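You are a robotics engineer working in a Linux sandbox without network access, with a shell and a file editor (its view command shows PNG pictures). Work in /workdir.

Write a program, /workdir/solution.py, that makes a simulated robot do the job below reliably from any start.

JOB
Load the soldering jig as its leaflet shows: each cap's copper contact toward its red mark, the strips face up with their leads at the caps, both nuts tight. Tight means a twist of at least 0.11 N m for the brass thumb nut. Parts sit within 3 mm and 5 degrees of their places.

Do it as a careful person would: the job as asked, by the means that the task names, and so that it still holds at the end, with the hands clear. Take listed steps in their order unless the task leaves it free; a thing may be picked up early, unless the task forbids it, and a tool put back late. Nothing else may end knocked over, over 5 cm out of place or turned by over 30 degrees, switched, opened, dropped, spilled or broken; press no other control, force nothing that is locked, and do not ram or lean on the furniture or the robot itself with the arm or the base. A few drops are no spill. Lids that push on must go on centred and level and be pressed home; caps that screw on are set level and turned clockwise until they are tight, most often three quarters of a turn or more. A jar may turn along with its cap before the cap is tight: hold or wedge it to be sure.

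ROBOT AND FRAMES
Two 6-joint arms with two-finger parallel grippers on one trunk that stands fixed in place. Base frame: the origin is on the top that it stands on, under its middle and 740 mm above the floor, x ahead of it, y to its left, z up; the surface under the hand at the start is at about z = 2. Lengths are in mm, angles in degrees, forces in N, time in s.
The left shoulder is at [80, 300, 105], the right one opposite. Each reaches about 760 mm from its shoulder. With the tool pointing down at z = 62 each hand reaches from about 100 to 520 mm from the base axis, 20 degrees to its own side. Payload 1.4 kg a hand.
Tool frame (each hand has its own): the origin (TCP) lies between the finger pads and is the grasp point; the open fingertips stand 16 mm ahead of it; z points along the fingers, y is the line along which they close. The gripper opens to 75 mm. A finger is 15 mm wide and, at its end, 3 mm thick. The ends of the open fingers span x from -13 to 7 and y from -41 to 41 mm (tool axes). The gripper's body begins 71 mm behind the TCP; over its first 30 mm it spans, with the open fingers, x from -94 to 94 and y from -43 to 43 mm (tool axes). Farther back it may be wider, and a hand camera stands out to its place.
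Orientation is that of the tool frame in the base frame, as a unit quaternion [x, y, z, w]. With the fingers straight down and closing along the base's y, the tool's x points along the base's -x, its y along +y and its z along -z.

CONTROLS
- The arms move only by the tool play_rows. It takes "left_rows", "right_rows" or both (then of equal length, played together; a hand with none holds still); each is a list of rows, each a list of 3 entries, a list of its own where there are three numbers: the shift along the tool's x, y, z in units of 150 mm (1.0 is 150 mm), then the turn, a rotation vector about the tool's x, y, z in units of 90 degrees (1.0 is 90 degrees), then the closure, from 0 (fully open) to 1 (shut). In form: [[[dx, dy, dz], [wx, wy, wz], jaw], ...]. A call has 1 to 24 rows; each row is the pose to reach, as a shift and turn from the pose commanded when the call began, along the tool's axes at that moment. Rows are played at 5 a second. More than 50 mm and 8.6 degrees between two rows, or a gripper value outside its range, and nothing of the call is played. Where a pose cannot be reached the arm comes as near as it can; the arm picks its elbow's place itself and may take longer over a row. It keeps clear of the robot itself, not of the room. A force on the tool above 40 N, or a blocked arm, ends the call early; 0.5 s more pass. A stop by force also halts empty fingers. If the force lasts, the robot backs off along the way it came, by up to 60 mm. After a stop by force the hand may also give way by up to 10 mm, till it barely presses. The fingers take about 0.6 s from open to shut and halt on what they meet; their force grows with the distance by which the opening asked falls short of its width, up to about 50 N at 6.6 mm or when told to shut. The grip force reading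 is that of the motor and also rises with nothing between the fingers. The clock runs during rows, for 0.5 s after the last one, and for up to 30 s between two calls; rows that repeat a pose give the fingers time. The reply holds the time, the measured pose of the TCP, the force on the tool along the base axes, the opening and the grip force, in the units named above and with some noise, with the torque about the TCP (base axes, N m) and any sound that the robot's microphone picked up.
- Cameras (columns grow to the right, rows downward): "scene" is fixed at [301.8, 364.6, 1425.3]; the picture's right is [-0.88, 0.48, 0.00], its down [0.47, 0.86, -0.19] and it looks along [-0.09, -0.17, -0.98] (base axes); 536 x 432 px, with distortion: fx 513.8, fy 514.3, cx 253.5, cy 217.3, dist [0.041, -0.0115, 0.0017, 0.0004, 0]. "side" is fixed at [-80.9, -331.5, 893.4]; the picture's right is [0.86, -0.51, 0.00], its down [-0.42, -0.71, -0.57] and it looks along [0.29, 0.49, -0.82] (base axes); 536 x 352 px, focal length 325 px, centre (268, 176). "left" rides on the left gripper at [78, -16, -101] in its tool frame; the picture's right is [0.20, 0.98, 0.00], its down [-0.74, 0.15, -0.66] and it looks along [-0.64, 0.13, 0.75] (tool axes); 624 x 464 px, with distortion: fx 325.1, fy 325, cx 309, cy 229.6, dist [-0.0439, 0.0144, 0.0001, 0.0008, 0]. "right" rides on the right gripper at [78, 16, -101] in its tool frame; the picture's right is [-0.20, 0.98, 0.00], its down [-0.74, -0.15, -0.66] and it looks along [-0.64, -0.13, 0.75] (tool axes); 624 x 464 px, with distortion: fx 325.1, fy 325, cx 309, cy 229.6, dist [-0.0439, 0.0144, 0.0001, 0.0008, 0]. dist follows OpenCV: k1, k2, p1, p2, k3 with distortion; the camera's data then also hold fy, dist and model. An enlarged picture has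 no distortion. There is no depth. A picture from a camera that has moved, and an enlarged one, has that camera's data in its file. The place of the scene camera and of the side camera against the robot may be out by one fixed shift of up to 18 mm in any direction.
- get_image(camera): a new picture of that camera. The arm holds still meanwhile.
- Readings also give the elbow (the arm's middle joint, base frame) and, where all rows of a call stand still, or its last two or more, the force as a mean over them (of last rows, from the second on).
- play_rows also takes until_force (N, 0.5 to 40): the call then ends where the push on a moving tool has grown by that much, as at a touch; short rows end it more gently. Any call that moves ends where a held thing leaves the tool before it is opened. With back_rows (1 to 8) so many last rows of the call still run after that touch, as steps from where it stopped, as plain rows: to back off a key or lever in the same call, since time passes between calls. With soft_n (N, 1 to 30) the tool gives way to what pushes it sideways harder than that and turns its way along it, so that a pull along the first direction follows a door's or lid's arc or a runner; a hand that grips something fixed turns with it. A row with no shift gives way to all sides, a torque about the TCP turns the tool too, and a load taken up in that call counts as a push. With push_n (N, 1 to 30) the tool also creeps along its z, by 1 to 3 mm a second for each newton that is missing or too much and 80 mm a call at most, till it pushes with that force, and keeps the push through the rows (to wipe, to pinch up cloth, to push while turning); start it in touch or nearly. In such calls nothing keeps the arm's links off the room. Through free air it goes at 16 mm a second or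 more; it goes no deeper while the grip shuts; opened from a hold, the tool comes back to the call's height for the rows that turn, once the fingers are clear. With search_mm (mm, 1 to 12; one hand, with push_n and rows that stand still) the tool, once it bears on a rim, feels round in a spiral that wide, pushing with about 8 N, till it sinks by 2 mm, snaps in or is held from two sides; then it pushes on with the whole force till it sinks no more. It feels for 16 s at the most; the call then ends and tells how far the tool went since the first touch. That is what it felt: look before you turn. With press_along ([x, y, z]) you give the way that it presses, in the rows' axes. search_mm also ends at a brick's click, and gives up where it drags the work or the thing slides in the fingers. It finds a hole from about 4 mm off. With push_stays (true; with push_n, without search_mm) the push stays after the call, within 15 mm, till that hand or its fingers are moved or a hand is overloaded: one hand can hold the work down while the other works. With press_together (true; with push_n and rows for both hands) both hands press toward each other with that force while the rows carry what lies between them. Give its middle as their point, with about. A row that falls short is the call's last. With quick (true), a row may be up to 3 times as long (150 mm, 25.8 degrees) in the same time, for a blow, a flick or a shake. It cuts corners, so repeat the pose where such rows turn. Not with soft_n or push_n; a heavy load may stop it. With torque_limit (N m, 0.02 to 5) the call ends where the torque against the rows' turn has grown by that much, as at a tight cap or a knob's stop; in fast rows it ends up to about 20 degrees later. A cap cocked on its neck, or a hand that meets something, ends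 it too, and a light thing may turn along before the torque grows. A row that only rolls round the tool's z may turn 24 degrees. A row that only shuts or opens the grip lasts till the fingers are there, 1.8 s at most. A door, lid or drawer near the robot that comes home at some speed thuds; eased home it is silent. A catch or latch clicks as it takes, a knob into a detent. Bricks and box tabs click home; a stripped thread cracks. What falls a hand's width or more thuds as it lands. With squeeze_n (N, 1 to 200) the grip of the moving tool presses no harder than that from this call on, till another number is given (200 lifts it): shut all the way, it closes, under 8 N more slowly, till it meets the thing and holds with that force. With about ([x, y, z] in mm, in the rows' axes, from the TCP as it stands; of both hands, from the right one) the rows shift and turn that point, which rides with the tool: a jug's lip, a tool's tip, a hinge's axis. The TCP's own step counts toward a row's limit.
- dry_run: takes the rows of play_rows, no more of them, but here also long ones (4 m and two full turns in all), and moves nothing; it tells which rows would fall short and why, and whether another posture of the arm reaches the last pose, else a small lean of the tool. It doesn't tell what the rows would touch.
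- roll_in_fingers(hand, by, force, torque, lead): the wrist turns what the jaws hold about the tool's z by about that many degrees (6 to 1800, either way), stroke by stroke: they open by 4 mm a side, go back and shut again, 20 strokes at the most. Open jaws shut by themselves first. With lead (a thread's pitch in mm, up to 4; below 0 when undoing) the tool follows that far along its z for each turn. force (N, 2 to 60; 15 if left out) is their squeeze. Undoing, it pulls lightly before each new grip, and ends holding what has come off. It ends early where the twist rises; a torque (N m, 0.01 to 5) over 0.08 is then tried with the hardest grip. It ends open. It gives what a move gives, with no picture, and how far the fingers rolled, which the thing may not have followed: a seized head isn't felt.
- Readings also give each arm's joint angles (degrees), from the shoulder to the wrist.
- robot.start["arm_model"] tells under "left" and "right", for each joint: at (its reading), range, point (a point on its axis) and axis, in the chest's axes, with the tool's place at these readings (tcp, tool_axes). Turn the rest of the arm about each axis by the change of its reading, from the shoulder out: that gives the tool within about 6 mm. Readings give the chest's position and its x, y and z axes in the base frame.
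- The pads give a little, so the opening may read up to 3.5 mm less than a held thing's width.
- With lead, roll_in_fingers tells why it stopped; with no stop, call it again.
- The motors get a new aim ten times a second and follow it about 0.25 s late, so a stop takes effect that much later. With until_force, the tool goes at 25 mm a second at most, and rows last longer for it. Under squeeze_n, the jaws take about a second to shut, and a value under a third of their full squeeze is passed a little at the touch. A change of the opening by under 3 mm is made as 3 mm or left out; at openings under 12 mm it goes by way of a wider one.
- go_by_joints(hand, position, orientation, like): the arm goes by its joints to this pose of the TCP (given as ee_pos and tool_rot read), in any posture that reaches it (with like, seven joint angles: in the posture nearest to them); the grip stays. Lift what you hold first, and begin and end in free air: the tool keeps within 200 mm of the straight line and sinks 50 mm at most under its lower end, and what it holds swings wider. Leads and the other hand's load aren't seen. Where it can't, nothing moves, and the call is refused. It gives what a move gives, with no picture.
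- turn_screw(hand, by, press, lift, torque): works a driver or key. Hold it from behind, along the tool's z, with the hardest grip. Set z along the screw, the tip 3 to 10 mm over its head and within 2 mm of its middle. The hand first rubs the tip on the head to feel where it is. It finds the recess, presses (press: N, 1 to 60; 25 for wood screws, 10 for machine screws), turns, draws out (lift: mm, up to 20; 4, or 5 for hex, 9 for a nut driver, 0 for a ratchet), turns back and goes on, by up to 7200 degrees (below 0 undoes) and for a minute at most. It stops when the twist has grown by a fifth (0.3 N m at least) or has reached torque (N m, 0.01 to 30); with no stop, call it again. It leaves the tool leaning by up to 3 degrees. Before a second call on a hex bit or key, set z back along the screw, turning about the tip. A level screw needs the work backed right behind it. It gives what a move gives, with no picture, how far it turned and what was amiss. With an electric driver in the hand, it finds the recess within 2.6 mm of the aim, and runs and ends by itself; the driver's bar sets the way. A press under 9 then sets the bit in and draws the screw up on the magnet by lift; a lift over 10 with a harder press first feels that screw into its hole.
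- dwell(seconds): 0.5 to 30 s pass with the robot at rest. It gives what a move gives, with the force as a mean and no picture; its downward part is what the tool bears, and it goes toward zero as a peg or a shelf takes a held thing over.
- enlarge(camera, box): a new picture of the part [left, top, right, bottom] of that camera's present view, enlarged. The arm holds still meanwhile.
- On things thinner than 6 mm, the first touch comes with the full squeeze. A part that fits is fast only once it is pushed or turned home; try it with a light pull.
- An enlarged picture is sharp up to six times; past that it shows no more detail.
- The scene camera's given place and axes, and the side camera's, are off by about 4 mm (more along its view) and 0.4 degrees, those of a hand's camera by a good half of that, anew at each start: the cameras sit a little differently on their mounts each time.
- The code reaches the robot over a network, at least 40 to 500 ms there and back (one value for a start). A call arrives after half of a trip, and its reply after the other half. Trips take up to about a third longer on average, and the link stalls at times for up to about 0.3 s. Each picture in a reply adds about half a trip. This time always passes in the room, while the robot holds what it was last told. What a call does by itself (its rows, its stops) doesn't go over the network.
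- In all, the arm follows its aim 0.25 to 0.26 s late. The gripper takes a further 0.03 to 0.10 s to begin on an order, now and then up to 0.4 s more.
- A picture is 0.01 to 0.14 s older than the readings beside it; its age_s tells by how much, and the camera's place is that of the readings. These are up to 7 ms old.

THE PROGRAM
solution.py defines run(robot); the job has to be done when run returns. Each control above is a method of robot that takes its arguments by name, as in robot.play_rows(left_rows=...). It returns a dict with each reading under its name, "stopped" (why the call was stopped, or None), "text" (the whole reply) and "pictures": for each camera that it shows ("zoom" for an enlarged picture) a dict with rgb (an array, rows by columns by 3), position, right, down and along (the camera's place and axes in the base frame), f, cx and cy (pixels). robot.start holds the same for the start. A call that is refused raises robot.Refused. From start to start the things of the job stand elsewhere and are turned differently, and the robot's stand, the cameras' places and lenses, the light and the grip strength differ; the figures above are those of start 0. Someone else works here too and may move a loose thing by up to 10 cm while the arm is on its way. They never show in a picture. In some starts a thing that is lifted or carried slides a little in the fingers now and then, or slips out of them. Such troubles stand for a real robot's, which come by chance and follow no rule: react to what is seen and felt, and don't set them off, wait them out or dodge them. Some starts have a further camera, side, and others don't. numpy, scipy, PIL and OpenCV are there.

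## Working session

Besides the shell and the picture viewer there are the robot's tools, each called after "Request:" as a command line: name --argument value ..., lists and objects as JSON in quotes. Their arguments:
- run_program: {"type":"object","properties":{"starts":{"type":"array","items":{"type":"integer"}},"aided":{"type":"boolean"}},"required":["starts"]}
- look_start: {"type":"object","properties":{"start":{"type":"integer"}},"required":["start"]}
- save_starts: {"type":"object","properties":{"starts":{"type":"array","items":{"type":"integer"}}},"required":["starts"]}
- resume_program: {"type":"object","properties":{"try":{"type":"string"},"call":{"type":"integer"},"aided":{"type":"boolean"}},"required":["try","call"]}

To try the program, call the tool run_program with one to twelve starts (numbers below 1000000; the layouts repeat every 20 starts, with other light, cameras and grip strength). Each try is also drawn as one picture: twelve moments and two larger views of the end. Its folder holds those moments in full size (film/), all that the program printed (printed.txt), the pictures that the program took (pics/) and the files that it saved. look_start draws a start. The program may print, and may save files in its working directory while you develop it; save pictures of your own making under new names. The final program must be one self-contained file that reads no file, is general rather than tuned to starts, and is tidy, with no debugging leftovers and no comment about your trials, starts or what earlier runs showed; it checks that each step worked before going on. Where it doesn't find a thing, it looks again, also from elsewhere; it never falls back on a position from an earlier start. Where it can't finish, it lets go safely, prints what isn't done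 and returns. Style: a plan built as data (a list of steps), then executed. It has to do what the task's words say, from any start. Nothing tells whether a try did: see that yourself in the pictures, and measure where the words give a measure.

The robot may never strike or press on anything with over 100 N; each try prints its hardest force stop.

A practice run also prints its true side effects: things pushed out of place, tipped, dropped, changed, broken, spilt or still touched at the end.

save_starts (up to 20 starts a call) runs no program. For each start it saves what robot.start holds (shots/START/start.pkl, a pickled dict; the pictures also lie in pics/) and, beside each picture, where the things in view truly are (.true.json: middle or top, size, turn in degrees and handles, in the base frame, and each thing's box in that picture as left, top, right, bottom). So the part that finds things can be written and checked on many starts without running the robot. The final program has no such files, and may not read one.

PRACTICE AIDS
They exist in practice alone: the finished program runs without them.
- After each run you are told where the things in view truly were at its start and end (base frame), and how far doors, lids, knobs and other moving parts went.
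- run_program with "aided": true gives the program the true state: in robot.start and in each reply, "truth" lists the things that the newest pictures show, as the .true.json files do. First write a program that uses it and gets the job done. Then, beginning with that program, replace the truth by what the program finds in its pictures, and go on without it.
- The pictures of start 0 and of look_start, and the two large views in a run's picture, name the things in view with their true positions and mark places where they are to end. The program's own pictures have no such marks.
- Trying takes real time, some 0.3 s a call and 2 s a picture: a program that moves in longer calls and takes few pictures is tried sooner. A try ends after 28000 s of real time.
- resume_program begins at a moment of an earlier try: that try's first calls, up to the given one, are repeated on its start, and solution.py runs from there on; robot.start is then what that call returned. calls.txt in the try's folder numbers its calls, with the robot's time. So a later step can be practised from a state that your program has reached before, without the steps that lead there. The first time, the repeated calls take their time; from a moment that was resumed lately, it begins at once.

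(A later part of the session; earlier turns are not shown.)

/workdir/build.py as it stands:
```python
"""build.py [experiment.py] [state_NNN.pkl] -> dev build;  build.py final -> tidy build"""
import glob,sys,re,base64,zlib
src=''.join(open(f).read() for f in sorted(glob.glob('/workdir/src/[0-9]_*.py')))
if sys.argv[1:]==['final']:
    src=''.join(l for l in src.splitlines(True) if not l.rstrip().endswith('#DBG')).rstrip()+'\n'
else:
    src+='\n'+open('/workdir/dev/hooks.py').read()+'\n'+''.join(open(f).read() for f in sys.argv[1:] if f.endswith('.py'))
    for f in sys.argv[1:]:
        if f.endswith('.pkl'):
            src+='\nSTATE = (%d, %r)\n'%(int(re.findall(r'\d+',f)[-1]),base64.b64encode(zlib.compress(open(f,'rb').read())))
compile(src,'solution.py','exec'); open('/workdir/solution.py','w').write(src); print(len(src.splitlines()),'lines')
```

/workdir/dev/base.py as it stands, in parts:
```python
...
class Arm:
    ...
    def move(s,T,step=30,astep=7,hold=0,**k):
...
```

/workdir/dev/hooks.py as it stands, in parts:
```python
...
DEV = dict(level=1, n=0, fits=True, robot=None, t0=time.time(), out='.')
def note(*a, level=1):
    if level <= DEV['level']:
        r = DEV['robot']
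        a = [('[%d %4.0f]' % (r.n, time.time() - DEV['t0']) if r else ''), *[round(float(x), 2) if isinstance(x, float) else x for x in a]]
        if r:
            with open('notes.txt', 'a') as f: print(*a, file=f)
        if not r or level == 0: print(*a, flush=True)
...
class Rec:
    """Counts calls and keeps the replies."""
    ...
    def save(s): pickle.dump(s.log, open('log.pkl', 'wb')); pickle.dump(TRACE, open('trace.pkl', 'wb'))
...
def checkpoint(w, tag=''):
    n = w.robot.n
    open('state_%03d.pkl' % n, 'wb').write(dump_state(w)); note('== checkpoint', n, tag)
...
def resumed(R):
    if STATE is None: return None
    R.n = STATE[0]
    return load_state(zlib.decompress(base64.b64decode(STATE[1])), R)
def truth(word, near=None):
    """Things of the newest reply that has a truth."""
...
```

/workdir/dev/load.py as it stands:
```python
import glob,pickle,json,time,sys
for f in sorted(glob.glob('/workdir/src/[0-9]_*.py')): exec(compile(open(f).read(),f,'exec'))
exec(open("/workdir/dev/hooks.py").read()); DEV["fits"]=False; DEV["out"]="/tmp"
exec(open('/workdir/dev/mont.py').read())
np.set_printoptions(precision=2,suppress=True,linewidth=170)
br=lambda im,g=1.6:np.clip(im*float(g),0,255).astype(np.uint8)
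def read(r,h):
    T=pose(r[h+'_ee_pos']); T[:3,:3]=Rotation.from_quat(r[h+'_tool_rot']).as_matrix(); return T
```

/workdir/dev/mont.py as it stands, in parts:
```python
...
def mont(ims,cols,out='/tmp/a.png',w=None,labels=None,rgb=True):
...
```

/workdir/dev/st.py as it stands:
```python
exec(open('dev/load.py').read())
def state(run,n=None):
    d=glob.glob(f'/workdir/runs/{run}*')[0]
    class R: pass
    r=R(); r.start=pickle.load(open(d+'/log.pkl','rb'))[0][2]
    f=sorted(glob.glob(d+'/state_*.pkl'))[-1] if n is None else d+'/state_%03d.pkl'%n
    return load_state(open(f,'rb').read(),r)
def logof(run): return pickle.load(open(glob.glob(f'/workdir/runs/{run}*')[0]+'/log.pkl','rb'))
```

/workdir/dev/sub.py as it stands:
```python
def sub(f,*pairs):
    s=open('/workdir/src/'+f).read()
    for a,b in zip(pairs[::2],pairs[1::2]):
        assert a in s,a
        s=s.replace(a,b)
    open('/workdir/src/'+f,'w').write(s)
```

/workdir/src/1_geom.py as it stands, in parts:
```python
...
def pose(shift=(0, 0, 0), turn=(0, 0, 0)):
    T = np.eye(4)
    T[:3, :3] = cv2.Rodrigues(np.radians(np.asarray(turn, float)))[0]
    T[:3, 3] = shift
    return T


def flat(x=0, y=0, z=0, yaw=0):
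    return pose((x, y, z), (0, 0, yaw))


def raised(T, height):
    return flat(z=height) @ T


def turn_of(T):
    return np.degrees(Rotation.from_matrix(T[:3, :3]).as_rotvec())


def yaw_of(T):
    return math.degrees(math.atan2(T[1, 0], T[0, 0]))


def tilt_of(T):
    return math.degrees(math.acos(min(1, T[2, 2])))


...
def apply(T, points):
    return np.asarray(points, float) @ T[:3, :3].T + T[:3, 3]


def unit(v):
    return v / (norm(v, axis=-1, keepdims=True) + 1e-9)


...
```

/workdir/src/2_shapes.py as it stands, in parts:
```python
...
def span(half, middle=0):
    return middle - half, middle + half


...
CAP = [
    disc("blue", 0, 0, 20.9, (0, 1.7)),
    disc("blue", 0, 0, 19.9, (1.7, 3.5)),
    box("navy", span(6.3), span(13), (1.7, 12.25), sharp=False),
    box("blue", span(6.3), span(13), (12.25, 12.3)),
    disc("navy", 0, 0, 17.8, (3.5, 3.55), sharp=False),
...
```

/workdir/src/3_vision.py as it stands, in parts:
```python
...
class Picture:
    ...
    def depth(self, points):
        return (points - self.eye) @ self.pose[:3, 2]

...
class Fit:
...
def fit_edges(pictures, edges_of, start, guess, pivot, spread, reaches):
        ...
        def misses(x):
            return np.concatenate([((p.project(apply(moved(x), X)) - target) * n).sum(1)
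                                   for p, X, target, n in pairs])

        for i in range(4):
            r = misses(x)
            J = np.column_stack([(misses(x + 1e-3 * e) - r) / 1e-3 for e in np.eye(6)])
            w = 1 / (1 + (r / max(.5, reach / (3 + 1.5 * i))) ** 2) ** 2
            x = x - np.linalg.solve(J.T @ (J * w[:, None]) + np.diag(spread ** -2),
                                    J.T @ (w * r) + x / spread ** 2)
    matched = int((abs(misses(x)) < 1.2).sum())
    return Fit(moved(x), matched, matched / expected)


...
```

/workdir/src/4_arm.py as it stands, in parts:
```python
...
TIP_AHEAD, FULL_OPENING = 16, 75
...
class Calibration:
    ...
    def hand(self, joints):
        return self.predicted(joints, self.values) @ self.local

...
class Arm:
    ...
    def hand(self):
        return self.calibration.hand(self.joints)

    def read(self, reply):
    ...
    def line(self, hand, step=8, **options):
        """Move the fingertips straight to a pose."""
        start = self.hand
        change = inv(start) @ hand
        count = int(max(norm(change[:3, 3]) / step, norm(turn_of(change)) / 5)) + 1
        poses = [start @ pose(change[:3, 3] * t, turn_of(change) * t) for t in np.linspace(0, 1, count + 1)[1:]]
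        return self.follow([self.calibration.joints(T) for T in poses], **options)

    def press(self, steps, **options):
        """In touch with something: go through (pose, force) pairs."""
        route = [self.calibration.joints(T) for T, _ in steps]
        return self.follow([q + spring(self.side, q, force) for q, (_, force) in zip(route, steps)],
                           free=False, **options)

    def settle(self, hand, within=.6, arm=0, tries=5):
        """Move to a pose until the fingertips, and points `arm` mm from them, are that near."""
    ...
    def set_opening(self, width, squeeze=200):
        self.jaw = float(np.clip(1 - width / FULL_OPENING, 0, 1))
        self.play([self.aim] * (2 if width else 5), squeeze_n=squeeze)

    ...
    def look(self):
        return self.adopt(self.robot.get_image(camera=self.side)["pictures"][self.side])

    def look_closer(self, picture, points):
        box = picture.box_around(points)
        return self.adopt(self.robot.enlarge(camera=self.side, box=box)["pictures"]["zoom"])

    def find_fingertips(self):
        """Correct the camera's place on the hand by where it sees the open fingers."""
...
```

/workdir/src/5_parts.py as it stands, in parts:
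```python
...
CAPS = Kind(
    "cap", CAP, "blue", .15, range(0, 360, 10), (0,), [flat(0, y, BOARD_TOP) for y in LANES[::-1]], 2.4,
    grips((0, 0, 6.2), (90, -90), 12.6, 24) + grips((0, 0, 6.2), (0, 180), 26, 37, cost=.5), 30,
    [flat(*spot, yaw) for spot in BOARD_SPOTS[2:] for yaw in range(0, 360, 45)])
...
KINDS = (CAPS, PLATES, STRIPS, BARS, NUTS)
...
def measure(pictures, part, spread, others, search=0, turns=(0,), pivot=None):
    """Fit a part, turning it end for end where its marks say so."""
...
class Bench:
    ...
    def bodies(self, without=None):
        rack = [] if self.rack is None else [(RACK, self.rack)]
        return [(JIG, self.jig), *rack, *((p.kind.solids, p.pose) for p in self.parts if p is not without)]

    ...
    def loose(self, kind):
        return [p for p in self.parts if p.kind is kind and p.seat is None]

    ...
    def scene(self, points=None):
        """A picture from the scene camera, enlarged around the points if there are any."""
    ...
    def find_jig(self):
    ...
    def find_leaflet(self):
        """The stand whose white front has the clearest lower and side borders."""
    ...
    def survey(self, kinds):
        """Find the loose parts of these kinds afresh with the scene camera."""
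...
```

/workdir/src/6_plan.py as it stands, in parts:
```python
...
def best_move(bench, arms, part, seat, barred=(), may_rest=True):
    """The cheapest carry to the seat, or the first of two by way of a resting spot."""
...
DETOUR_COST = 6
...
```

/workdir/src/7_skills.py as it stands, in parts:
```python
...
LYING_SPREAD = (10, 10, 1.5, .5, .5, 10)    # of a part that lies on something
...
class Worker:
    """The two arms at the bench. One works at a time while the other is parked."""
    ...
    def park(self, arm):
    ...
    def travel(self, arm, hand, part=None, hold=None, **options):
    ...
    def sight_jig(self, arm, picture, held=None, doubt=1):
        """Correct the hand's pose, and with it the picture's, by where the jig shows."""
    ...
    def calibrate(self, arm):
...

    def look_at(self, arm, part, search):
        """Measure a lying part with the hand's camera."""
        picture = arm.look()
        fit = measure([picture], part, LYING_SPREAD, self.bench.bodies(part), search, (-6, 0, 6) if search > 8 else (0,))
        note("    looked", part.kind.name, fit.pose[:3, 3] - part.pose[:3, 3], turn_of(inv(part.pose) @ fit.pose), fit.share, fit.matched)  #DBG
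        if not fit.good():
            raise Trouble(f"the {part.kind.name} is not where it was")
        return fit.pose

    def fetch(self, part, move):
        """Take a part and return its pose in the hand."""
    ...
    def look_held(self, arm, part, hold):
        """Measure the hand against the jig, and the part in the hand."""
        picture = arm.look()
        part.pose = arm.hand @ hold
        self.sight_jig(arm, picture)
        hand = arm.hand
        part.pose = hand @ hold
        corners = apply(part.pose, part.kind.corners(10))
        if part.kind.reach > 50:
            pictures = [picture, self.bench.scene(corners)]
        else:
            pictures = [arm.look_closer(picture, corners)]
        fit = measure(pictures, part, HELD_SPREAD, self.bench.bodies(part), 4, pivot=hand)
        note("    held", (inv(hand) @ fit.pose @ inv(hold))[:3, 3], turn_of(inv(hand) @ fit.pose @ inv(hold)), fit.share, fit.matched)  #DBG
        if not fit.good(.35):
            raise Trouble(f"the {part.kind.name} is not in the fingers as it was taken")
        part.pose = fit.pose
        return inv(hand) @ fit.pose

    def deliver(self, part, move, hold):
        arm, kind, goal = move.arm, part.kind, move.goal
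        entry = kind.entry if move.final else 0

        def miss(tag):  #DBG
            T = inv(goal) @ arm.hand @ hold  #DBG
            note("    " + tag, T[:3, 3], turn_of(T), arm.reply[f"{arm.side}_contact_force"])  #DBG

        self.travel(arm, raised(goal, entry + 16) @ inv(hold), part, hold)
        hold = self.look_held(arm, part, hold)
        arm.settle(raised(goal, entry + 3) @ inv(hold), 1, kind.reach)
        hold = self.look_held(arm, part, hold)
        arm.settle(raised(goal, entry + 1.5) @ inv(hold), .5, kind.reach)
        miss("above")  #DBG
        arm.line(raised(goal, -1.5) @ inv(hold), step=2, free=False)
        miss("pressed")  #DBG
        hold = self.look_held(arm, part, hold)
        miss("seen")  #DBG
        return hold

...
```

```bash
cd /workdir/runs/014* && cat notes.txt | cut -c1-320
```

```text
[66    8]     looked cap [-1.07  2.44  1.11] [-0.11  0.01  0.11] 0.79 94
[68    9]     looked cap [ 0.73 -1.2   0.88] [-0.03 -0.04 -1.13] 0.78 105
[75   14]     at grasp [-0.52 -1.5  -0.34] [ 0.23 -0.11  0.08] [0.3, -0.2, 0.6]
[78   16]     gripped 12.2 25.9 [ 0.13 -0.44  0.35] [-0.1   0.22  0.08]
[83   25]     held [-1.82 -0.11 -0.07] [ 0.15 -0.28  0.02] 0.85 202
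[83   25] 0 0 0
[86   27]     held [ 0.01  0.05 -0.07] [-0.15 -0.58 -0.05] 0.76 181
[87   28]     above [2.98 0.39 7.72] [ 0.11 -7.83 -0.44] [-0.24  1.94  0.16]
[88   29]     touch [2.46 0.1  2.64] [ 0.12 -8.03  0.04] [-0.1   1.33  6.68]
[89   31]     slid [-1.25 -0.18  2.35] [ 0.15 -8.07  0.04] [0.79 1.49 3.79]
[90   33]     end [-1.16  0.07  0.56] [0.31 0.05 0.81] [-0.05 -2.61  5.81]
[91   34]     truth [([205.0, 88.0, 21.0], -179.0, 1, [14.0, 28.0])]
[92   35] 1.5 0 0
[95   37]     held [-0.01 -0.08 -0.11] [ 0.36 -0.06  0.05] 0.72 172
[97   39]     above [4.55 0.5  7.65] [ 0.11 -8.03  0.21] [-0.24 -0.2  -1.12]
[98   40]     touch [ 3.4  -0.81  2.6 ] [ 0.28 -7.88  0.06] [-0.04  1.32  4.62]
[99   42]     slid [-2.46 -0.39  2.41] [ 0.07 -7.17  0.01] [ 1.48 -0.63  3.16]
[100   44]     end [-0.1   0.24  0.39] [0.05 0.64 0.77] [-0.8  -2.36  4.52]
[101   45]     truth [([205.0, 88.0, 21.0], -179.0, 1, [14.0, 28.0])]
[102   46] -1.5 0 0
[105   48]     held [-0.01  0.03  0.07] [0.32 0.17 0.01] 0.8 193
[107   50]     above [ 1.47 -0.35  7.37] [-0.17 -7.93  0.07] [ 0.52 -0.77  0.89]
[108   51]     touch [0.36 0.08 2.7 ] [ 0.41 -7.86 -0.08] [ 0.86 -2.38  8.68]
[109   52]     slid [-3.64 -0.84  2.56] [ 0.11 -7.56 -0.15] [1.79 0.86 1.32]
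[110   55]     end [-0.98 -0.2   0.21] [ 0.17 -0.15  0.42] [-0.5  -0.54  3.9 ]
[111   55]     truth [([205.0, 88.0, 21.0], -180.0, 0, [14.0, 27.0])]
[112   56] 0 1.5 0
[115   59]     held [-0.04 -0.02  0.07] [ 0.27 -0.02 -0.09] 0.76 183
[118   62]     above [3.41 1.27 7.37] [-0.24 -8.05  0.04] [-0.99  1.3  -0.73]
[119   63]     touch [2.74 0.61 2.55] [ 0.09 -7.89 -0.12] [-0.41  1.56  4.77]
[120   64]     slid [-2.5  -0.18  2.89] [-0.36 -7.27 -0.1 ] [ 1.51 -1.26  1.04]
[121   67]     end [0.08 0.12 0.3 ] [-0.13  0.3   0.49] [-0.9  -1.92  2.89]
[122   68]     truth [([205.0, 88.0, 21.0], -180.0, 0, [14.0, 27.0])]
[123   69] 0 -1.5 0
[126   71]     held [-0.04  0.02  0.05] [-0.02 -0.15  0.01] 0.79 190
[127   72]     above [ 2.99 -1.14  7.77] [-0.05 -7.91  0.15] [-0.44  0.07  0.55]
[128   73]     touch [ 2.26 -1.62  2.13] [ 0.2  -7.84  0.07] [ 0.82 -2.76  9.4 ]
[129   75]     slid [-0.74 -1.48  2.24] [ 0.14 -7.62  0.  ] [ 1.78 -1.5   3.33]
[130   77]     end [-0.76 -0.13 -0.46] [0.38 0.09 0.76] [-1.67  1.87  5.51]
[131   78]     truth [([205.0, 88.0, 21.0], -179.0, 1, [14.0, 27.0])]
[132   79] 0 0 1
[135   82]     held [ 0.08 -0.04 -0.3 ] [ 0.11 -0.26  0.1 ] 0.72 174
[138   85]     above [ 2.43 -0.38  9.26] [-0.05 -8.21 -0.32] [ 0.35  0.24 -1.38]
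[139   86]     touch [1.58 0.48 2.81] [-0.13 -7.81  0.11] [-0.57  0.04  2.93]
[140   88]     slid [-2.85 -0.1   2.98] [-0.34 -7.59  0.04] [ 1.8  -1.53  0.98]
[141   91]     end [-0.55 -0.26  0.19] [-0.11 -0.03  0.48] [ 0.01 -1.44  1.58]
[142   91]     truth [([205.0, 88.0, 21.0], -179.0, 0, [14.0, 27.0])]
[143   92] 0 0 -1
[146   95]     held [-0.09  0.02  0.21] [ 0.21 -0.15 -0.05] 0.78 186
[149   99]     above [2.06 0.18 6.  ] [ 0.08 -8.01 -0.12] [-0.23  1.16 -0.98]
[150  100]     touch [1.85 0.01 2.5 ] [-0.   -7.92 -0.03] [ 0.87 -1.28  8.71]
[151  102]     slid [-1.3   0.39  2.71] [ 0.02 -7.95 -0.19] [ 1.72 -1.62  2.85]
[152  105]     end [ 0.18 -0.15 -0.33] [0.01 0.04 0.2 ] [-2.3   2.97  3.15]
[153  105]     truth [([205.0, 88.0, 21.0], -180.0, 1, [14.0, 27.0])]
[154  106] 1.5 1.5 -1
[157  109]     held [ 0.06 -0.01 -0.17] [-0.2  -0.02 -0.02] 0.67 161
[160  112]     above [3.39 1.14 6.38] [-0.01 -8.1  -0.07] [-0.72  2.99 -0.7 ]
[161  113]     touch [4.24 0.83 2.78] [-0.1  -8.02  0.09] [-0.21 -1.9   6.8 ]
[162  115]     slid [1.7  0.78 2.85] [-0.16 -8.11 -0.24] [ 1.99 -1.86  4.8 ]
[163  118]     end [3.72 1.5  2.22] [-0.18 -0.8   0.37] [-1.55 -2.26 11.23]
[164  118]     truth [([210.0, 90.0, 23.0], -180.0, 2, [16.0, 31.0])]
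[165  119] 1.5 -1.5 1
[168  122]     held [-0.1   0.1   0.16] [-0.91  0.64  0.07] 0.77 184
[171  125]     above [ 4.2  -1.43  8.47] [ 0.13 -8.19  0.01] [-0.44  0.85 -1.09]
[172  127]     touch [ 3.07 -1.28  3.21] [-0.11 -7.28  0.29] [-0.58  1.02  0.07]
[173  128]     slid [-2.91 -0.58  2.69] [ 0.09 -6.67 -0.01] [ 3.27 -2.18 -0.18]
[174  131]     end [-0.8  -1.32  0.69] [0.15 0.56 0.22] [-0.35  0.26 -0.28]
[175  132]     truth [([205.0, 88.0, 21.0], -180.0, 0, [14.0, 28.0])]
[176  133] 0 0 0
[179  135]     held [ 0.02  0.03 -0.13] [-0.22 -0.09 -0.12] 0.82 197
[182  139]     above [ 3.45 -0.24  7.3 ] [-0.13 -8.1   0.06] [ 0.45 -2.46  0.22]
[183  140]     touch [2.06 0.43 2.47] [ 0.04 -7.94 -0.01] [-0.09  0.12  5.49]
[184  142]     slid [-2.55  0.05  2.45] [-0.17 -7.57  0.01] [1.83 0.02 0.88]
[185  144]     end [-0.33 -0.1  -0.16] [-0.26  0.    0.51] [-0.94 -1.56  2.2 ]
[186  145]     truth [([205.0, 88.0, 20.0], -180.0, 0, [14.0, 27.0])]
```

```bash
cd /workdir && python3 - <<'EOF'
s=open('src/7_skills.py').read()
i=s.index('    def deliver(')
s=s[:i]+'''    def entry_steps(self, part, move, hold):
        """Poses of the part, with forces, from just above its seat until it has engaged."""
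        kind, goal = part.kind, move.goal
        if kind is not CAPS or not move.final:
            entry = kind.entry if move.final else 0
            return [(raised(goal, z), (0, 0, 0)) for z in np.linspace(entry + 3, max(entry - 7, -.8), 6)]
        lead = unit((goal @ inv(hold))[:3, 1] * (1, 1, 0))

        def tipped(back, height, angle):
            return pose(goal[:3, 3] - back * lead + (0, 0, height), angle * np.cross((0, 0, 1), lead)) @ flat(yaw=yaw_of(goal))

        down = np.array([0, 0, -1])
        return [*((tipped(1.7, z, 8), 0 * down) for z in (7.5, 6, 4.5, 3.2)),
                *((tipped(0, 3.2, 8), push * lead + 1.5 * down) for push in (0, 1, 2, 3, 3)),
                *((tipped(0, 3.2 * t, 8 * t), 3 * lead + 2 * down) for t in np.linspace(1, 0, 7)),
                *((goal, push * lead + 4 * down) for push in (3, 1.5, 0))]

    def deliver(self, part, move, hold):
        arm, kind, goal = move.arm, part.kind, move.goal
        entry = kind.entry if move.final else 0

        def miss(tag):  #DBG
            T = inv(goal) @ arm.hand @ hold  #DBG
            note("    " + tag, T[:3, 3], turn_of(T), arm.force)  #DBG
            if "aided" in DEV: note("      truth", truth(kind.name.split()[-1], goal[:3, 3] - DEV["aided"]))  #DBG

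        self.travel(arm, raised(goal, entry + 16) @ inv(hold), part, hold)
        hold = self.look_held(arm, part, hold)
        for attempt in range(4):
            steps = self.entry_steps(part, move, hold)
            arm.settle(raised(steps[0][0], 1.5) @ inv(hold), 1.5, kind.reach, 2)
            hold = self.look_held(arm, part, hold)
            arm.settle(steps[0][0] @ inv(hold), .8, kind.reach)
            miss("above")  #DBG
            arm.press([(T @ inv(hold), force) for T, force in steps[1:]])
            miss("pressed")  #DBG
            hold = self.look_held(arm, part, hold)
            miss("seen")  #DBG
            off = inv(steps[-1][0]) @ part.pose
            if off[2, 3] + .17 * max(arm.force[2], 0) < 2.4 and tilt_of(off) < 1.3 + 40 / kind.reach:
                break
            arm.line(raised(arm.hand, 7), free=False)
        if entry > 7:
            arm.line(raised(goal, -.8) @ inv(hold), step=3, free=False)
            miss("down")  #DBG
        return hold

    def let_go(self, part, move):
        arm = move.arm
        arm.set_opening(move.grip.opening)
        arm.line(raised(arm.hand, part.kind.height - move.grip.hand[2, 3] + 12), step=6, free=False)
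        arm.set_opening(FULL_OPENING)
        picture = arm.look()
        part.pose = move.goal
        self.sight_jig(arm, picture)
        fit = measure(self.views(arm, picture, part), part, (3, 3, 2, 3, 3, 4), self.bench.bodies(part), 5)
        note("    left", (inv(move.goal) @ fit.pose)[:3, 3], turn_of(inv(move.goal) @ fit.pose), fit.share)  #DBG
        if "aided" in DEV: note("      truth", truth(part.kind.name.split()[-1], move.goal[:3, 3] - DEV["aided"]))  #DBG
        part.pose = fit.pose
'''
open('src/7_skills.py','w').write(s)
exec(open('dev/sub.py').read())
sub('7_skills.py','''        corners = apply(part.pose, part.kind.corners(10))
        if part.kind.reach > 50:
            pictures = [picture, self.bench.scene(corners)]
        else:
            pictures = [arm.look_closer(picture, corners)]
        fit = measure(pictures, part,''','''        fit = measure(self.views(arm, picture, part), part,''',
'''    def look_at(self, arm, part, search):''','''    def views(self, arm, picture, part):
        """A small part enlarged; for a long one, the scene camera adds the ends."""
        corners = apply(part.pose, part.kind.corners(10))
        if part.kind.reach > 50:
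            return [picture, self.bench.scene(corners)]
        return [arm.look_closer(picture, corners)]

    def look_at(self, arm, part, search):''',
'''        fit = measure([picture], part, LYING_SPREAD,''','''        pictures = [picture] if search > 8 or part.kind.reach > 50 else self.views(arm, picture, part)
        fit = measure(pictures, part, LYING_SPREAD,''')
EOF
cat > dev/x2.py <<'EOF'
def run(robot):
    R = Rec(robot, False); DEV['level'] = 1
    try:
        w = resumed(R)
        if w is None:
            w = Worker(R); b = w.bench
            for a in w.arms:
                w.park(a); a.find_fingertips()
            b.find_jig(); b.find_leaflet(); b.survey(KINDS)
            for a in w.arms[::-1]:
                w.calibrate(a); note('values', a.calibration.values)
            checkpoint(w, 'calibrated')
        b = w.bench
        if 'truth' in robot.start: DEV['aided'] = np.array([13, 6, 0])
        for k in KINDS[:4]:
            for i in range(len(k.seats)):
                while not any(p.kind is k and p.seat == i for p in b.parts):
                    m, p = min(((best_move(b, w.arms, p, i, may_rest=False), p) for p in b.loose(k)), key=lambda x: x[0].cost)
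                    if m.cost > DETOUR_COST: m, p = min(((best_move(b, w.arms, p, i), p) for p in b.loose(k)), key=lambda x: x[0].cost)
                    note('move', k.name, i, m.arm.side, m.cost, p.pose[:3, 3], m.grip.width, m.grip.hand[2, 0], m.final)
                    hold = w.fetch(p, m); w.deliver(p, m, hold); w.let_go(p, m)
                    if m.final: p.seat = i; p.pose = m.goal
                    checkpoint(w, k.name)
    except Exception: note(traceback.format_exc(), level=0)
    finally: R.save()
EOF
python3 build.py dev/x2.py runs/011_start0/state_062.pkl
```

```text
1457 lines
```

Request:
resume_program --try "011_start0" --call 62 --aided true

```text
start 0: the program ran to its end; ended at 198 s after 81 calls; force stops 0; side effects: none; picture: runs/015_start0/film.png
truly, at the start (base frame, mm): blue switch cap middle [200.0, 445.0, 8.0], turned -156.0 degrees; short led strip middle [259.0, -114.0, 27.0], turned 180.0 degrees; blue switch cap middle [201.0, 519.0, 8.0], turned 29.0 degrees; short led strip middle [259.0, -145.0, 27.0], turned 180.0 degrees; blue switch cap middle [279.0, 451.0, 8.0], turned 150.0 degrees; short led strip middle [259.0, -176.0, 27.0], turned 180.0 degrees; blue switch cap middle [296.0, 547.0, 8.0], turned 127.0 degrees; short led strip middle [259.0, -207.0, 27.0], turned 180.0 degrees; blue switch cap middle [503.0, 451.0, 8.0], turned 47.0 degrees; short led strip middle [259.0, -238.0, 27.0], turned 180.0 degrees; keeper plate middle [350.0, 346.0, 13.0], turned -3.0 degrees; pressure bar middle [158.0, -35.0, 9.0], turned -88.0 degrees; brass thumb nut middle [367.0, -42.0, 9.0], turned -167.0 degrees; brass thumb nut middle [430.0, -183.0, 9.0], turned 161.0 degrees; scrap tray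 middle [265.0, -420.0, 16.0], turned -87.0 degrees; jig leaflet middle [546.0, 74.0, 135.0], turned -86.0 degrees
truly, at the end (base frame, mm): blue switch cap middle [205.0, 88.0, 20.0], turned 180.0 degrees; short led strip middle [259.0, -114.0, 27.0], turned 180.0 degrees; blue switch cap middle [205.0, 36.0, 20.0], turned 180.0 degrees; short led strip middle [259.0, -145.0, 27.0], turned 180.0 degrees; blue switch cap middle [279.0, 451.0, 8.0], turned 150.0 degrees; short led strip middle [259.0, -176.0, 27.0], turned 180.0 degrees; blue switch cap middle [296.0, 547.0, 8.0], turned 127.0 degrees; short led strip middle [259.0, -207.0, 27.0], turned 180.0 degrees; blue switch cap middle [503.0, 451.0, 8.0], turned 47.0 degrees; short led strip middle [259.0, -238.0, 27.0], turned 180.0 degrees; keeper plate middle [350.0, 346.0, 13.0], turned -3.0 degrees; pressure bar middle [158.0, -35.0, 9.0], turned -88.0 degrees; brass thumb nut middle [367.0, -42.0, 9.0], turned -167.0 degrees; brass thumb nut middle [430.0, -183.0, 9.0], turned 161.0 degrees; reflector middle [275.0, -580.0, 144.0], turned -90.0 degrees; lens bezel middle [275.0, -580.0, 142.0], turned -90.0 degrees
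[143  102] Traceback (most recent call last):
  File "solution.py", line 1451, in run
    hold = w.fetch(p, m); w.deliver(p, m, hold); w.let_go(p, m)
  File "solution.py", line 1244, in fetch
    seen = self.look_at(arm, part, search)
  File "solution.py", line 1233, in look_at
    raise Trouble(f"the {part.kind.name} is not where it was")
<run_path>.Trouble: the cap is not where it was
```

```bash
cd /workdir/runs/015* && cat notes.txt | cut -c1-200 | awk '/move keeper/{f=1} f||/move|left|seen|pressed/'
```

```text
[62    1] move cap 0 left 0.0 [214.06 524.97   1.9 ] 12.6 0.0 True
[94   41]     pressed [-0.34 -1.38  0.32] [-0.25  0.16 -0.5 ] [ 2.03 -3.09  6.82]
[96   43]     seen [0.24 0.73 1.11] [-0.59 -0.12 -0.42] [ 2.03 -3.09  6.82]
[101   48]     left [ 0.01 -0.26 -0.16] [-1.26  1.33 -0.99] 0.48
[101   48] move cap 1 left 0.0 [212.82 451.21   2.04] 12.6 0.0 True
[130   89]     pressed [-0.97 -1.56  0.18] [-0.35  0.25 -0.12] [0.08 0.56 3.48]
[132   91]     seen [0.3  0.85 0.71] [ 0.37 -0.15 -0.11] [0.08 0.56 3.48]
[137   95]     left [ 0.2  -0.15 -0.14] [-1.21  1.21 -0.45] 0.46
[137   96] move cap 2 left 0.5 [292.25 458.03   2.32] 26 0.0 True
    seen = self.look_at(arm, part, search)
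```

```bash
cd /workdir/runs/015* && tail -9 notes.txt | head -4; ls fit_1[34]*; python3 - <<'EOF'
import cv2,numpy as np,glob
exec(open('/workdir/dev/mont.py').read())
fs=sorted(glob.glob('fit_*CAP.jpg'))[-3:]
mont([cv2.imread(f)[:560,100:800] for f in fs],3,rgb=False,labels=fs,w=560)
EOF
```

```text
[143  102] Traceback (most recent call last):
  File "solution.py", line 1451, in run
    hold = w.fetch(p, m); w.deliver(p, m, hold); w.let_go(p, m)
  File "solution.py", line 1244, in fetch
fit_131_017_JIG.jpg
fit_132_018_CAP.jpg
fit_136_019_JIG.jpg
fit_137_020_CAP.jpg
fit_140_021_CAP.jpg
fit_143_022_CAP.jpg
```

View /tmp/a.png

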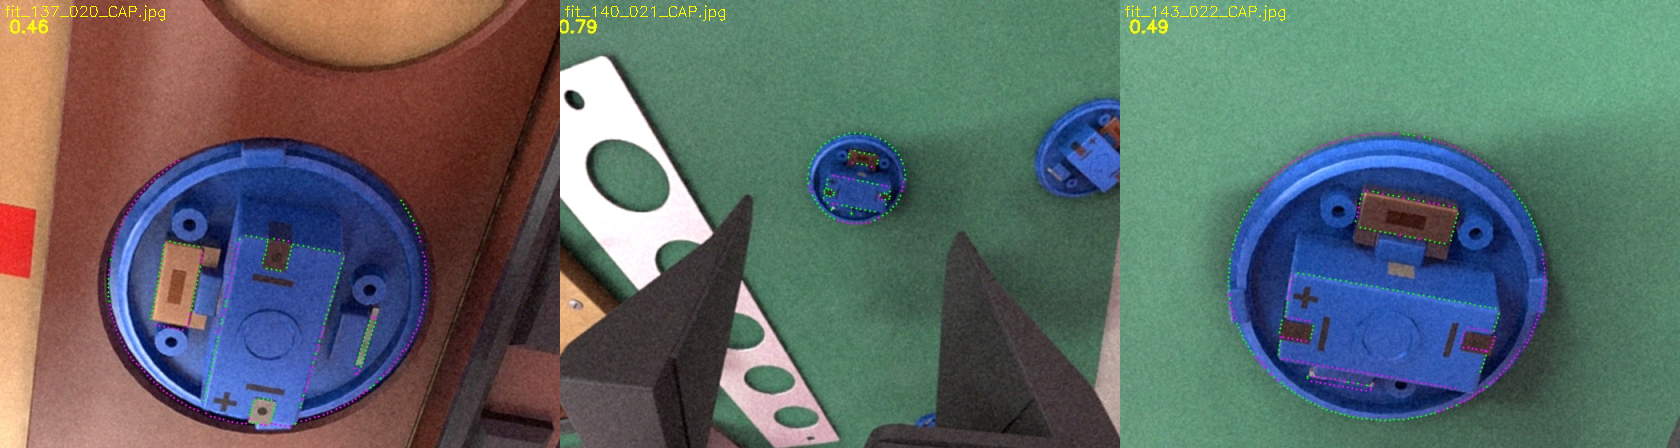

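```bash
cd /workdir && sed -n 1,16p runs/015*/notes.txt; python3 - <<'EOF'
exec(open('dev/sub.py').read())
sub('7_skills.py','''        corners = apply(part.pose, part.kind.corners(10))
        if part.kind.reach > 50:
            return [picture, self.bench.scene(corners)]
        return [arm.look_closer(picture, corners)]
''','''        if part.kind.reach > 50:
            return [picture, self.bench.scene(apply(part.pose, part.kind.corners(10)))]
        return [arm.look_closer(picture, apply(part.pose, [(x, y, 0) for x in span(42) for y in span(42)]))]
''')
sub('3_vision.py','''    matched = int((abs(misses(x)) < 1.2).sum())
''','''    scale = np.concatenate([p.focal[0] / p.depth(apply(start, X)) for p, X, _, _ in pairs])
    matched = int((abs(misses(x)) < np.maximum(1.2, .35 * scale)).sum())
''')
s=open('dev/x2.py').read().replace("DEV['level'] = 1","DEV['level'] = 2"); open('dev/x2.py','w').write(s)
EOF
python3 build.py dev/x2.py runs/015_start0/state_137.pkl; head -3 runs/015*/calls.txt; tail -2 runs/015*/calls.txt
```

```text
[62    1] move cap 0 left 0.0 [214.06 524.97   1.9 ] 12.6 0.0 True
[66    8]     looked cap [-0.92  2.31  1.32] [-0.12  0.03 -0.15] 0.77 92
[70   11]     looked cap [ 0.02 -0.37  0.46] [0.22 0.6  0.21] 0.77 315
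[77   16]     at grasp [ 0.37 -0.46  0.73] [-0.05 -0.1   0.09] [-0.4, -1.4, 1.7]
[79   18]     gripped 12.2 26.1 [ 1.65  1.06 -0.62] [-0.19  0.11  0.08]
[84   28]     held [-0.63  0.14  2.83] [-0.1  -0.91 -0.14] 0.82 209
[88   32]     held [-0.13 -0.24 -0.21] [0.2  0.17 0.08] 0.74 191
[93   37]     above [-1.89  0.18  7.49] [0.02 7.97 0.  ] [-0.42  0.95  0.  ]
[93   37]       truth [([205.0, 37.0, 27.0], -180.0, 8, [18.0, 36.0])]
[94   41]     pressed [-0.34 -1.38  0.32] [-0.25  0.16 -0.5 ] [ 2.03 -3.09  6.82]
[94   41]       truth [([205.0, 36.0, 20.0], 179.0, 0, [14.0, 27.0])]
[96   43]     held [ 0.4  -0.12 -0.44] [-0.26 -0.38 -0.14] 0.52 105
[96   43]     seen [0.24 0.73 1.11] [-0.59 -0.12 -0.42] [ 2.03 -3.09  6.82]
[96   43]       truth [([205.0, 36.0, 20.0], 180.0, 0, [14.0, 27.0])]
[101   48]     left [ 0.01 -0.26 -0.16] [-1.26  1.33 -0.99] 0.48
[101   48]       truth [([205.0, 36.0, 20.0], 180.0, 0, [14.0, 27.0])]
1457 lines
1 0.8 s go_by_joints
2 5.4 s play_rows
3 5.4 s get_image
142 198.0 s get_image
143 198.1 s enlarge
```

Request:
resume_program --try "015_start0" --call 137 --aided true

```text
start 0: the program ran to its end; ended at 384 s after 154 calls; force stops 0; side effects: jig strip1 is still touched; picture: runs/016_start0/film.png
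truly, at the start (base frame, mm): blue switch cap middle [200.0, 445.0, 8.0], turned -156.0 degrees; short led strip middle [259.0, -114.0, 27.0], turned 180.0 degrees; blue switch cap middle [201.0, 519.0, 8.0], turned 29.0 degrees; short led strip middle [259.0, -145.0, 27.0], turned 180.0 degrees; blue switch cap middle [279.0, 451.0, 8.0], turned 150.0 degrees; short led strip middle [259.0, -176.0, 27.0], turned 180.0 degrees; blue switch cap middle [296.0, 547.0, 8.0], turned 127.0 degrees; short led strip middle [259.0, -207.0, 27.0], turned 180.0 degrees; blue switch cap middle [503.0, 451.0, 8.0], turned 47.0 degrees; short led strip middle [259.0, -238.0, 27.0], turned 180.0 degrees; keeper plate middle [350.0, 346.0, 13.0], turned -3.0 degrees; pressure bar middle [158.0, -35.0, 9.0], turned -88.0 degrees; brass thumb nut middle [367.0, -42.0, 9.0], turned -167.0 degrees; brass thumb nut middle [430.0, -183.0, 9.0], turned 161.0 degrees; scrap tray middle [265.0, -420.0, 16.0], turned -87.0 degrees; jig leaflet middle [546.0, 74.0, 135.0], turned -86.0 degrees
truly, at the end (base frame, mm): blue switch cap middle [205.0, 88.0, 20.0], turned -180.0 degrees; short led strip middle [298.0, 245.0, 48.0], turned -179.0 degrees; blue switch cap middle [205.0, 36.0, 20.0], turned 180.0 degrees; short led strip middle [259.0, -145.0, 27.0], turned 180.0 degrees; blue switch cap middle [205.0, 140.0, 20.0], turned 179.0 degrees; short led strip middle [259.0, -176.0, 27.0], turned 180.0 degrees; blue switch cap middle [205.0, 192.0, 20.0], turned 180.0 degrees; short led strip middle [259.0, -207.0, 27.0], turned 180.0 degrees; blue switch cap middle [205.0, 244.0, 20.0], turned 180.0 degrees; short led strip middle [259.0, -238.0, 27.0], turned 180.0 degrees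; keeper plate middle [198.0, 140.0, 28.0], turned -90.0 degrees; pressure bar middle [158.0, -35.0, 9.0], turned -88.0 degrees; brass thumb nut middle [367.0, -42.0, 9.0], turned -167.0 degrees; brass thumb nut middle [430.0, -183.0, 9.0], turned 161.0 degrees; reflector middle [275.0, -580.0, 144.0], turned -90.0 degrees; lens bezel middle [275.0, -580.0, 142.0], turned -90.0 degrees
[291  239] Traceback (most recent call last):
  File "solution.py", line 1451, in run
    hold = w.fetch(p, m); w.deliver(p, m, hold); w.let_go(p, m)
                          ~~~~~~~~~^^^^^^^^^^^^
  File "solution.py", line 1308, in deliver
    hold = self.look_held(arm, part, hold)
  File "solution.py", line 1277, in look_held
    raise Trouble(f"the {part.kind.name} is not in the fingers as it was taken")
<run_path>.Trouble: the strip is not in the fingers as it was taken
```

```bash
cd /workdir/runs/016* && cat notes.txt | cut -c1-150 | grep -v settle | awk '/move keeper/{f=1} f||/move|left|pressed/' | head -120
```

```text
[137   64] move cap 2 left 0.5 [292.25 458.03   2.32] 26 0.0 True
[160   93]     pressed [-0.9   0.61  0.22] [-0.06  0.38 -0.3 ] [-0.33  1.4   2.57]
[167   99]     left [-1.34  0.34  1.14] [ 0.9   2.3  -0.38] 0.71
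[167   99] move cap 3 left 0.5 [308.52 553.13   2.24] 26 0.0 True
[192  131]     pressed [ 1.13 -0.18 -1.02] [-0.13 -0.12 -0.08] [-1.45  0.92 -1.28]
[199  137]     left [-0.79 -0.27  1.1 ] [-0.24  1.2  -0.25] 0.86
[199  137] move cap 4 left 0.74 [515.57 458.19   2.26] 12.6 0.0 True
[229  175]     pressed [-1.83  0.52  0.34] [ 0.21  0.16 -0.29] [-1.8   1.82  5.03]
[236  181]     left [-0.32 -1.1   1.4 ] [-0.72 -0.81 -0.07] 0.79
[236  181] move keeper plate 0 left 0.0 [363.2  359.6    1.57] 59.2 0.0 True
[237  182]     route 20.29 None 65
[239  184]     looked keeper plate [ 0.39 -0.23  1.31] [ 0.06 -0.51 -0.14] 0.99 518
[242  186]     looked keeper plate [-0.18 -0.43  0.46] [ 0.01 -0.54 -0.02] 0.99 502
[245  188]     at grasp [ 0.12 -0.72  0.46] [0.   0.09 0.23] [-0.5, 0.2, 1.1]
[248  191]     gripped 59.2 49.7 [ 0.62 -0.44 -0.13] [-0.    0.08  0.23]
[249  192]     route 24.06 240 110
[251  197]     jig seen [0.12 0.27 0.85] [0.06 0.09 0.05] 0.89 467
[252  198]     held [-0.52  0.01  1.71] [ 0.22 -2.18 -0.13] 0.63 602
[255  201]     jig seen [ 0.67 -0.32 -0.5 ] [-0.07 -0.2  -0.09] 0.96 413
[256  202]     held [-0.08  0.23  0.2 ] [ 0.09 -0.16  0.08] 0.61 577
[261  207]     above [ 0.93 -0.88 17.31] [-0.26 -0.25 -0.03] [ 0.25 -0.03 -0.7 ]
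[261  207]       truth [([199.0, 139.0, 45.0], -90.0, 2, [33.0, 57.0])]
[262  208]     pressed [-0.14 -0.28  7.71] [-0.14 -0.14 -0.03] [-0.12  0.01  0.8 ]
[262  208]       truth [([198.0, 140.0, 36.0], -90.0, 2, [24.0, 47.0])]
[263  209]     jig seen [-0.57  0.2   0.02] [-0.02  0.01  0.09] 0.8 295
[264  210]     held [-0.13 -0.05  0.02] [-0.03  0.08 -0.03] 0.63 581
[264  210]     seen [-0.19  0.29  7.6 ] [-0.1   0.02  0.08] [-0.12  0.01  0.8 ]
[264  210]       truth [([198.0, 140.0, 36.0], -90.0, 2, [24.0, 47.0])]
[265  212]     down [-1.37  0.11  1.59] [0.11 0.29 0.08] [ 2.61 -0.51 14.42]
[265  212]       truth [([198.0, 140.0, 30.0], -90.0, 2, [18.0, 42.0])]
[269  217]     jig seen [ 0.51 -0.01 -0.13] [0.01 0.05 0.1 ] 0.84 312
[270  218]     left [-0.14  0.52  0.94] [-0.07 -1.31 -0.06] 0.76
[270  218]       truth [([198.0, 140.0, 28.0], -90.0, 0, [18.0, 39.0])]
[270  218] == checkpoint 270 keeper plate
[270  218] move strip 0 left 1.27 [ 286.6  -107.61   24.5 ] 10.4 0.0 True
[271  219]     route 14.68 None 45
[273  222]     looked strip [-1.11 -0.46  0.54] [0.09 0.23 0.2 ] 0.99 192
[277  225]     looked strip [-0.87 -1.29  0.73] [ 0.14  0.33 -0.25] 1.0 212
[284  230]     at grasp [ 0.33 -0.54  2.6 ] [ 0.05 -0.05 -0.1 ] [4.0, -5.7, 1.1]
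[287  232]     gripped 9.7 26.4 [ 0.56  0.55 -1.25] [-0.18 -0.05  0.01]
[288  234]     route 18.01 None 65
[290  238]     jig seen [0.32 0.49 0.87] [0.09 0.07 0.3 ] 0.94 404
[291  239]     held [ 0.2  -0.25 -2.14] [-0.27  2.04 -0.57] 0.24 71
[291  239] Traceback (most recent call last):
  File "solution.py", line 1451, in run
    hold = w.fetch(p, m); w.deliver(p, m, hold); w.let_go(p, m)
                          ~~~~~~~~~^^^^^^^^^^^^
  File "solution.py", line 1308, in deliver
    hold = self.look_held(arm, part, hold)
  File "solution.py", line 1277, in look_held
    raise Trouble(f"the {part.kind.name} is not in the fingers as it was taken")
<run_path>.Trouble: the strip is not in the fingers as it was taken
```

```bash
cd /workdir/runs/016* && python3 - <<'EOF'
import cv2,numpy as np,glob
exec(open('/workdir/dev/mont.py').read())
fs=[glob.glob(f'fit_{n}_*{k}.jpg')[0] for n,k in ((256,'PLATE'),(291,'STRIP'))]
mont([cv2.imread(f) for f in fs],1,rgb=False,labels=fs,w=1500)
EOF
```

```text
(no output)
```

View /tmp/a.png

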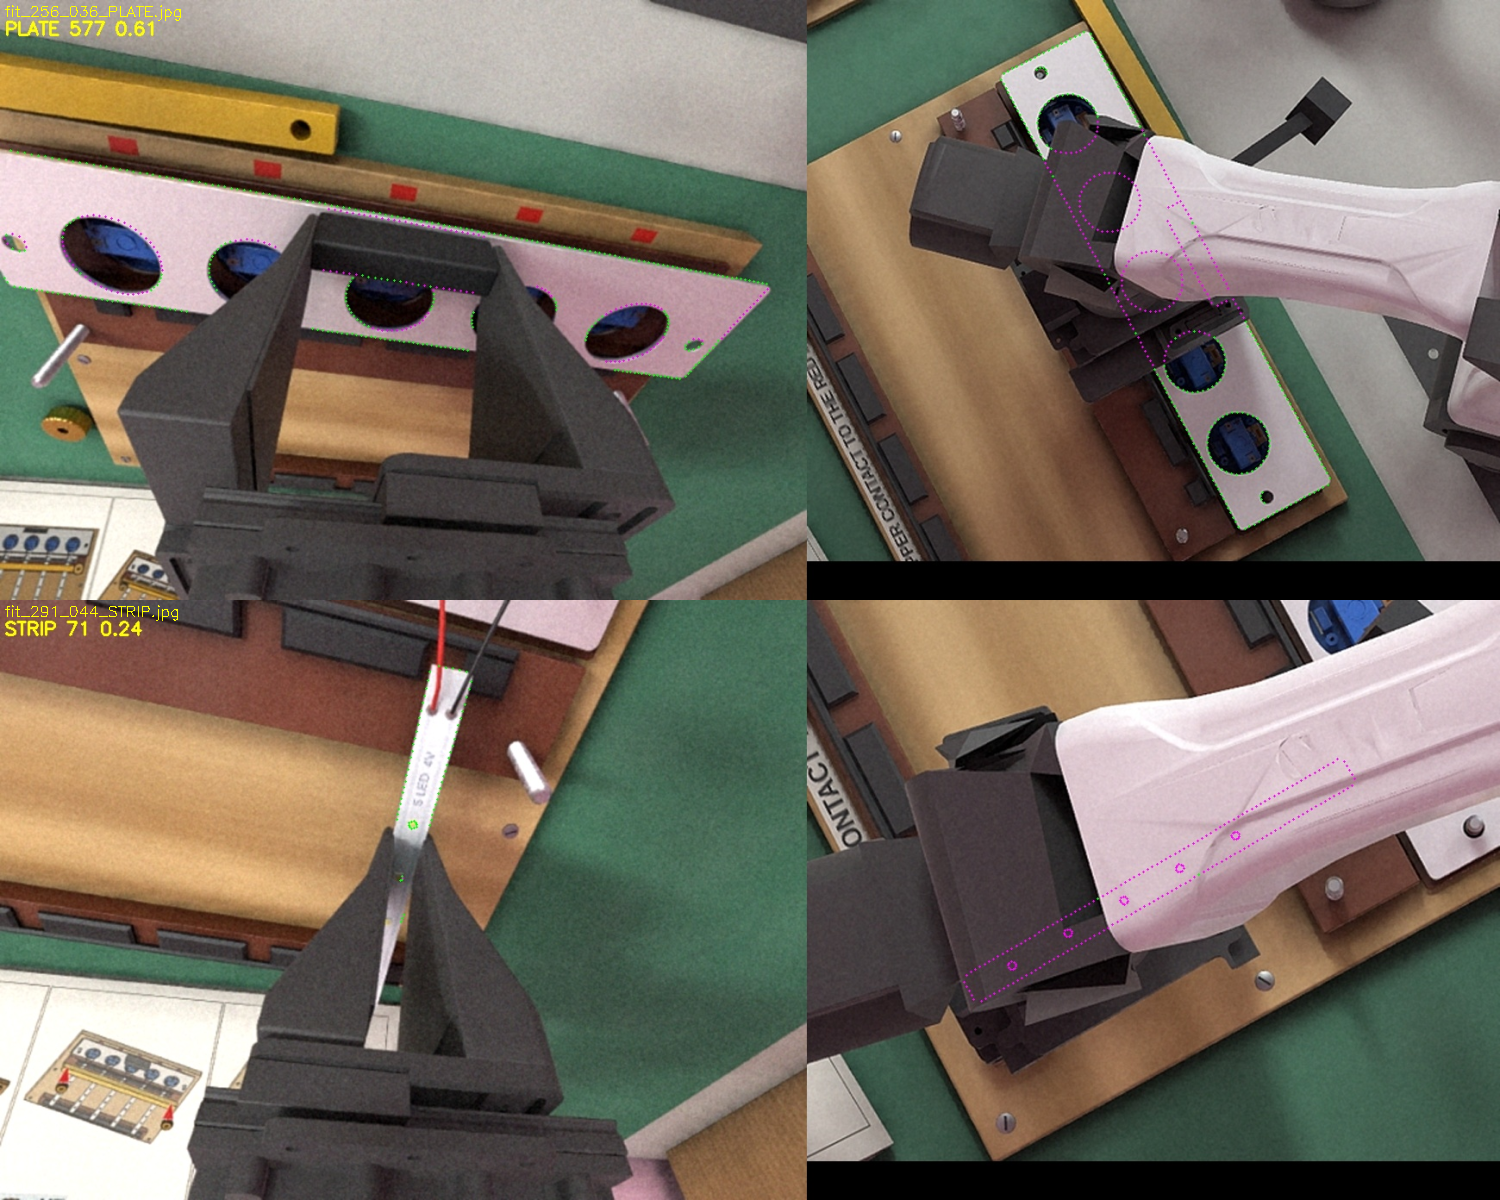

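```bash
cd /workdir && ls runs/016*/pics | tail -12; cat runs/016*/pics/$(ls runs/016*/pics | grep json | grep -v true | tail -2 | head -1); sed -n '236,245p' runs/016*/calls.txt; cat runs/016*/pics/$(ls runs/016*/pics | grep true | tail -1) | head -c 600
```

```text
308_left.json
308_left.png
309_zoom.json
309_zoom.png
312_left.json
312_left.png
316_left.json
316_left.png
330_left.json
330_left.png
331_zoom.json
331_zoom.png
{"position": [210.8, 225.5, 153.2], "right": [-0.1864, 0.9824, -0.0114], "down": [0.704, 0.1416, 0.6958], "along": [0.6852, 0.1217, -0.7181], "f": 325.1, "cx": 309.0, "cy": 229.6, "fy": 325.0, "dist": [-0.0439, 0.0144, 0.0001, 0.0008, 0], "model": "radial", "age_s": 0.04}236 315.5 s enlarge
237 316.7 s play_rows
238 319.3 s play_rows
239 319.4 s get_image
240 321.1 s play_rows
241 322.3 s play_rows
242 322.4 s get_image
243 323.5 s play_rows
244 324.7 s play_rows
245 326.6 s play_rowscat: runs/016_start0/pics/: Is a directory
```

```bash
cd /workdir && ls runs/016*/pics | grep png | tr '\n' ' ' | cut -c1-900; python3 - <<'EOF'
exec(open('dev/st.py').read())
L=logof('016'); print([(i+137,l[1].get('camera')[0]+l[0][0]) for i,l in enumerate(L) if l[0] in('get_image','enlarge')])
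EOF
```

```text
165_zoom.png 168_left.png 171_left.png 172_zoom.png 183_left.png 184_zoom.png 187_left.png 188_zoom.png 192_left.png 193_zoom.png 197_left.png 198_zoom.png 201_left.png 207_left.png 208_zoom.png 219_left.png 220_zoom.png 222_left.png 223_zoom.png 227_left.png 228_zoom.png 232_left.png 233_zoom.png 236_left.png 238_left.png 239_zoom.png 255_left.png 256_zoom.png 258_left.png 259_zoom.png 266_left.png 267_zoom.png 272_left.png 273_zoom.png 276_left.png 279_left.png 289_left.png 290_zoom.png 293_left.png 294_zoom.png 302_left.png 303_zoom.png 308_left.png 309_zoom.png 312_left.png 316_left.png 330_left.png 331_zoom.png 
[(140, 'lg'), (142, 'lg'), (143, 'le'), (153, 'lg'), (154, 'le'), (157, 'lg'), (158, 'le'), (161, 'lg'), (162, 'le'), (166, 'lg'), (167, 'le'), (170, 'lg'), (175, 'lg'), (176, 'le'), (186, 'lg'), (187, 'le'), (189, 'lg'), (190, 'le'), (193, 'lg'), (194, 'le'), (198, 'lg'), (199, 'le'), (202, 'lg'), (204, 'lg'), (205, 'le'), (219, 'lg'), (220, 'le'), (222, 'lg'), (223, 'le'), (230, 'lg'), (231, 'le'), (235, 'lg'), (236, 'le'), (239, 'lg'), (242, 'lg'), (251, 'lg'), (252, 'se'), (255, 'lg'), (256, 'se'), (263, 'lg'), (264, 'se'), (269, 'lg'), (270, 'se'), (273, 'lg'), (277, 'lg'), (290, 'lg'), (291, 'se')]
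```

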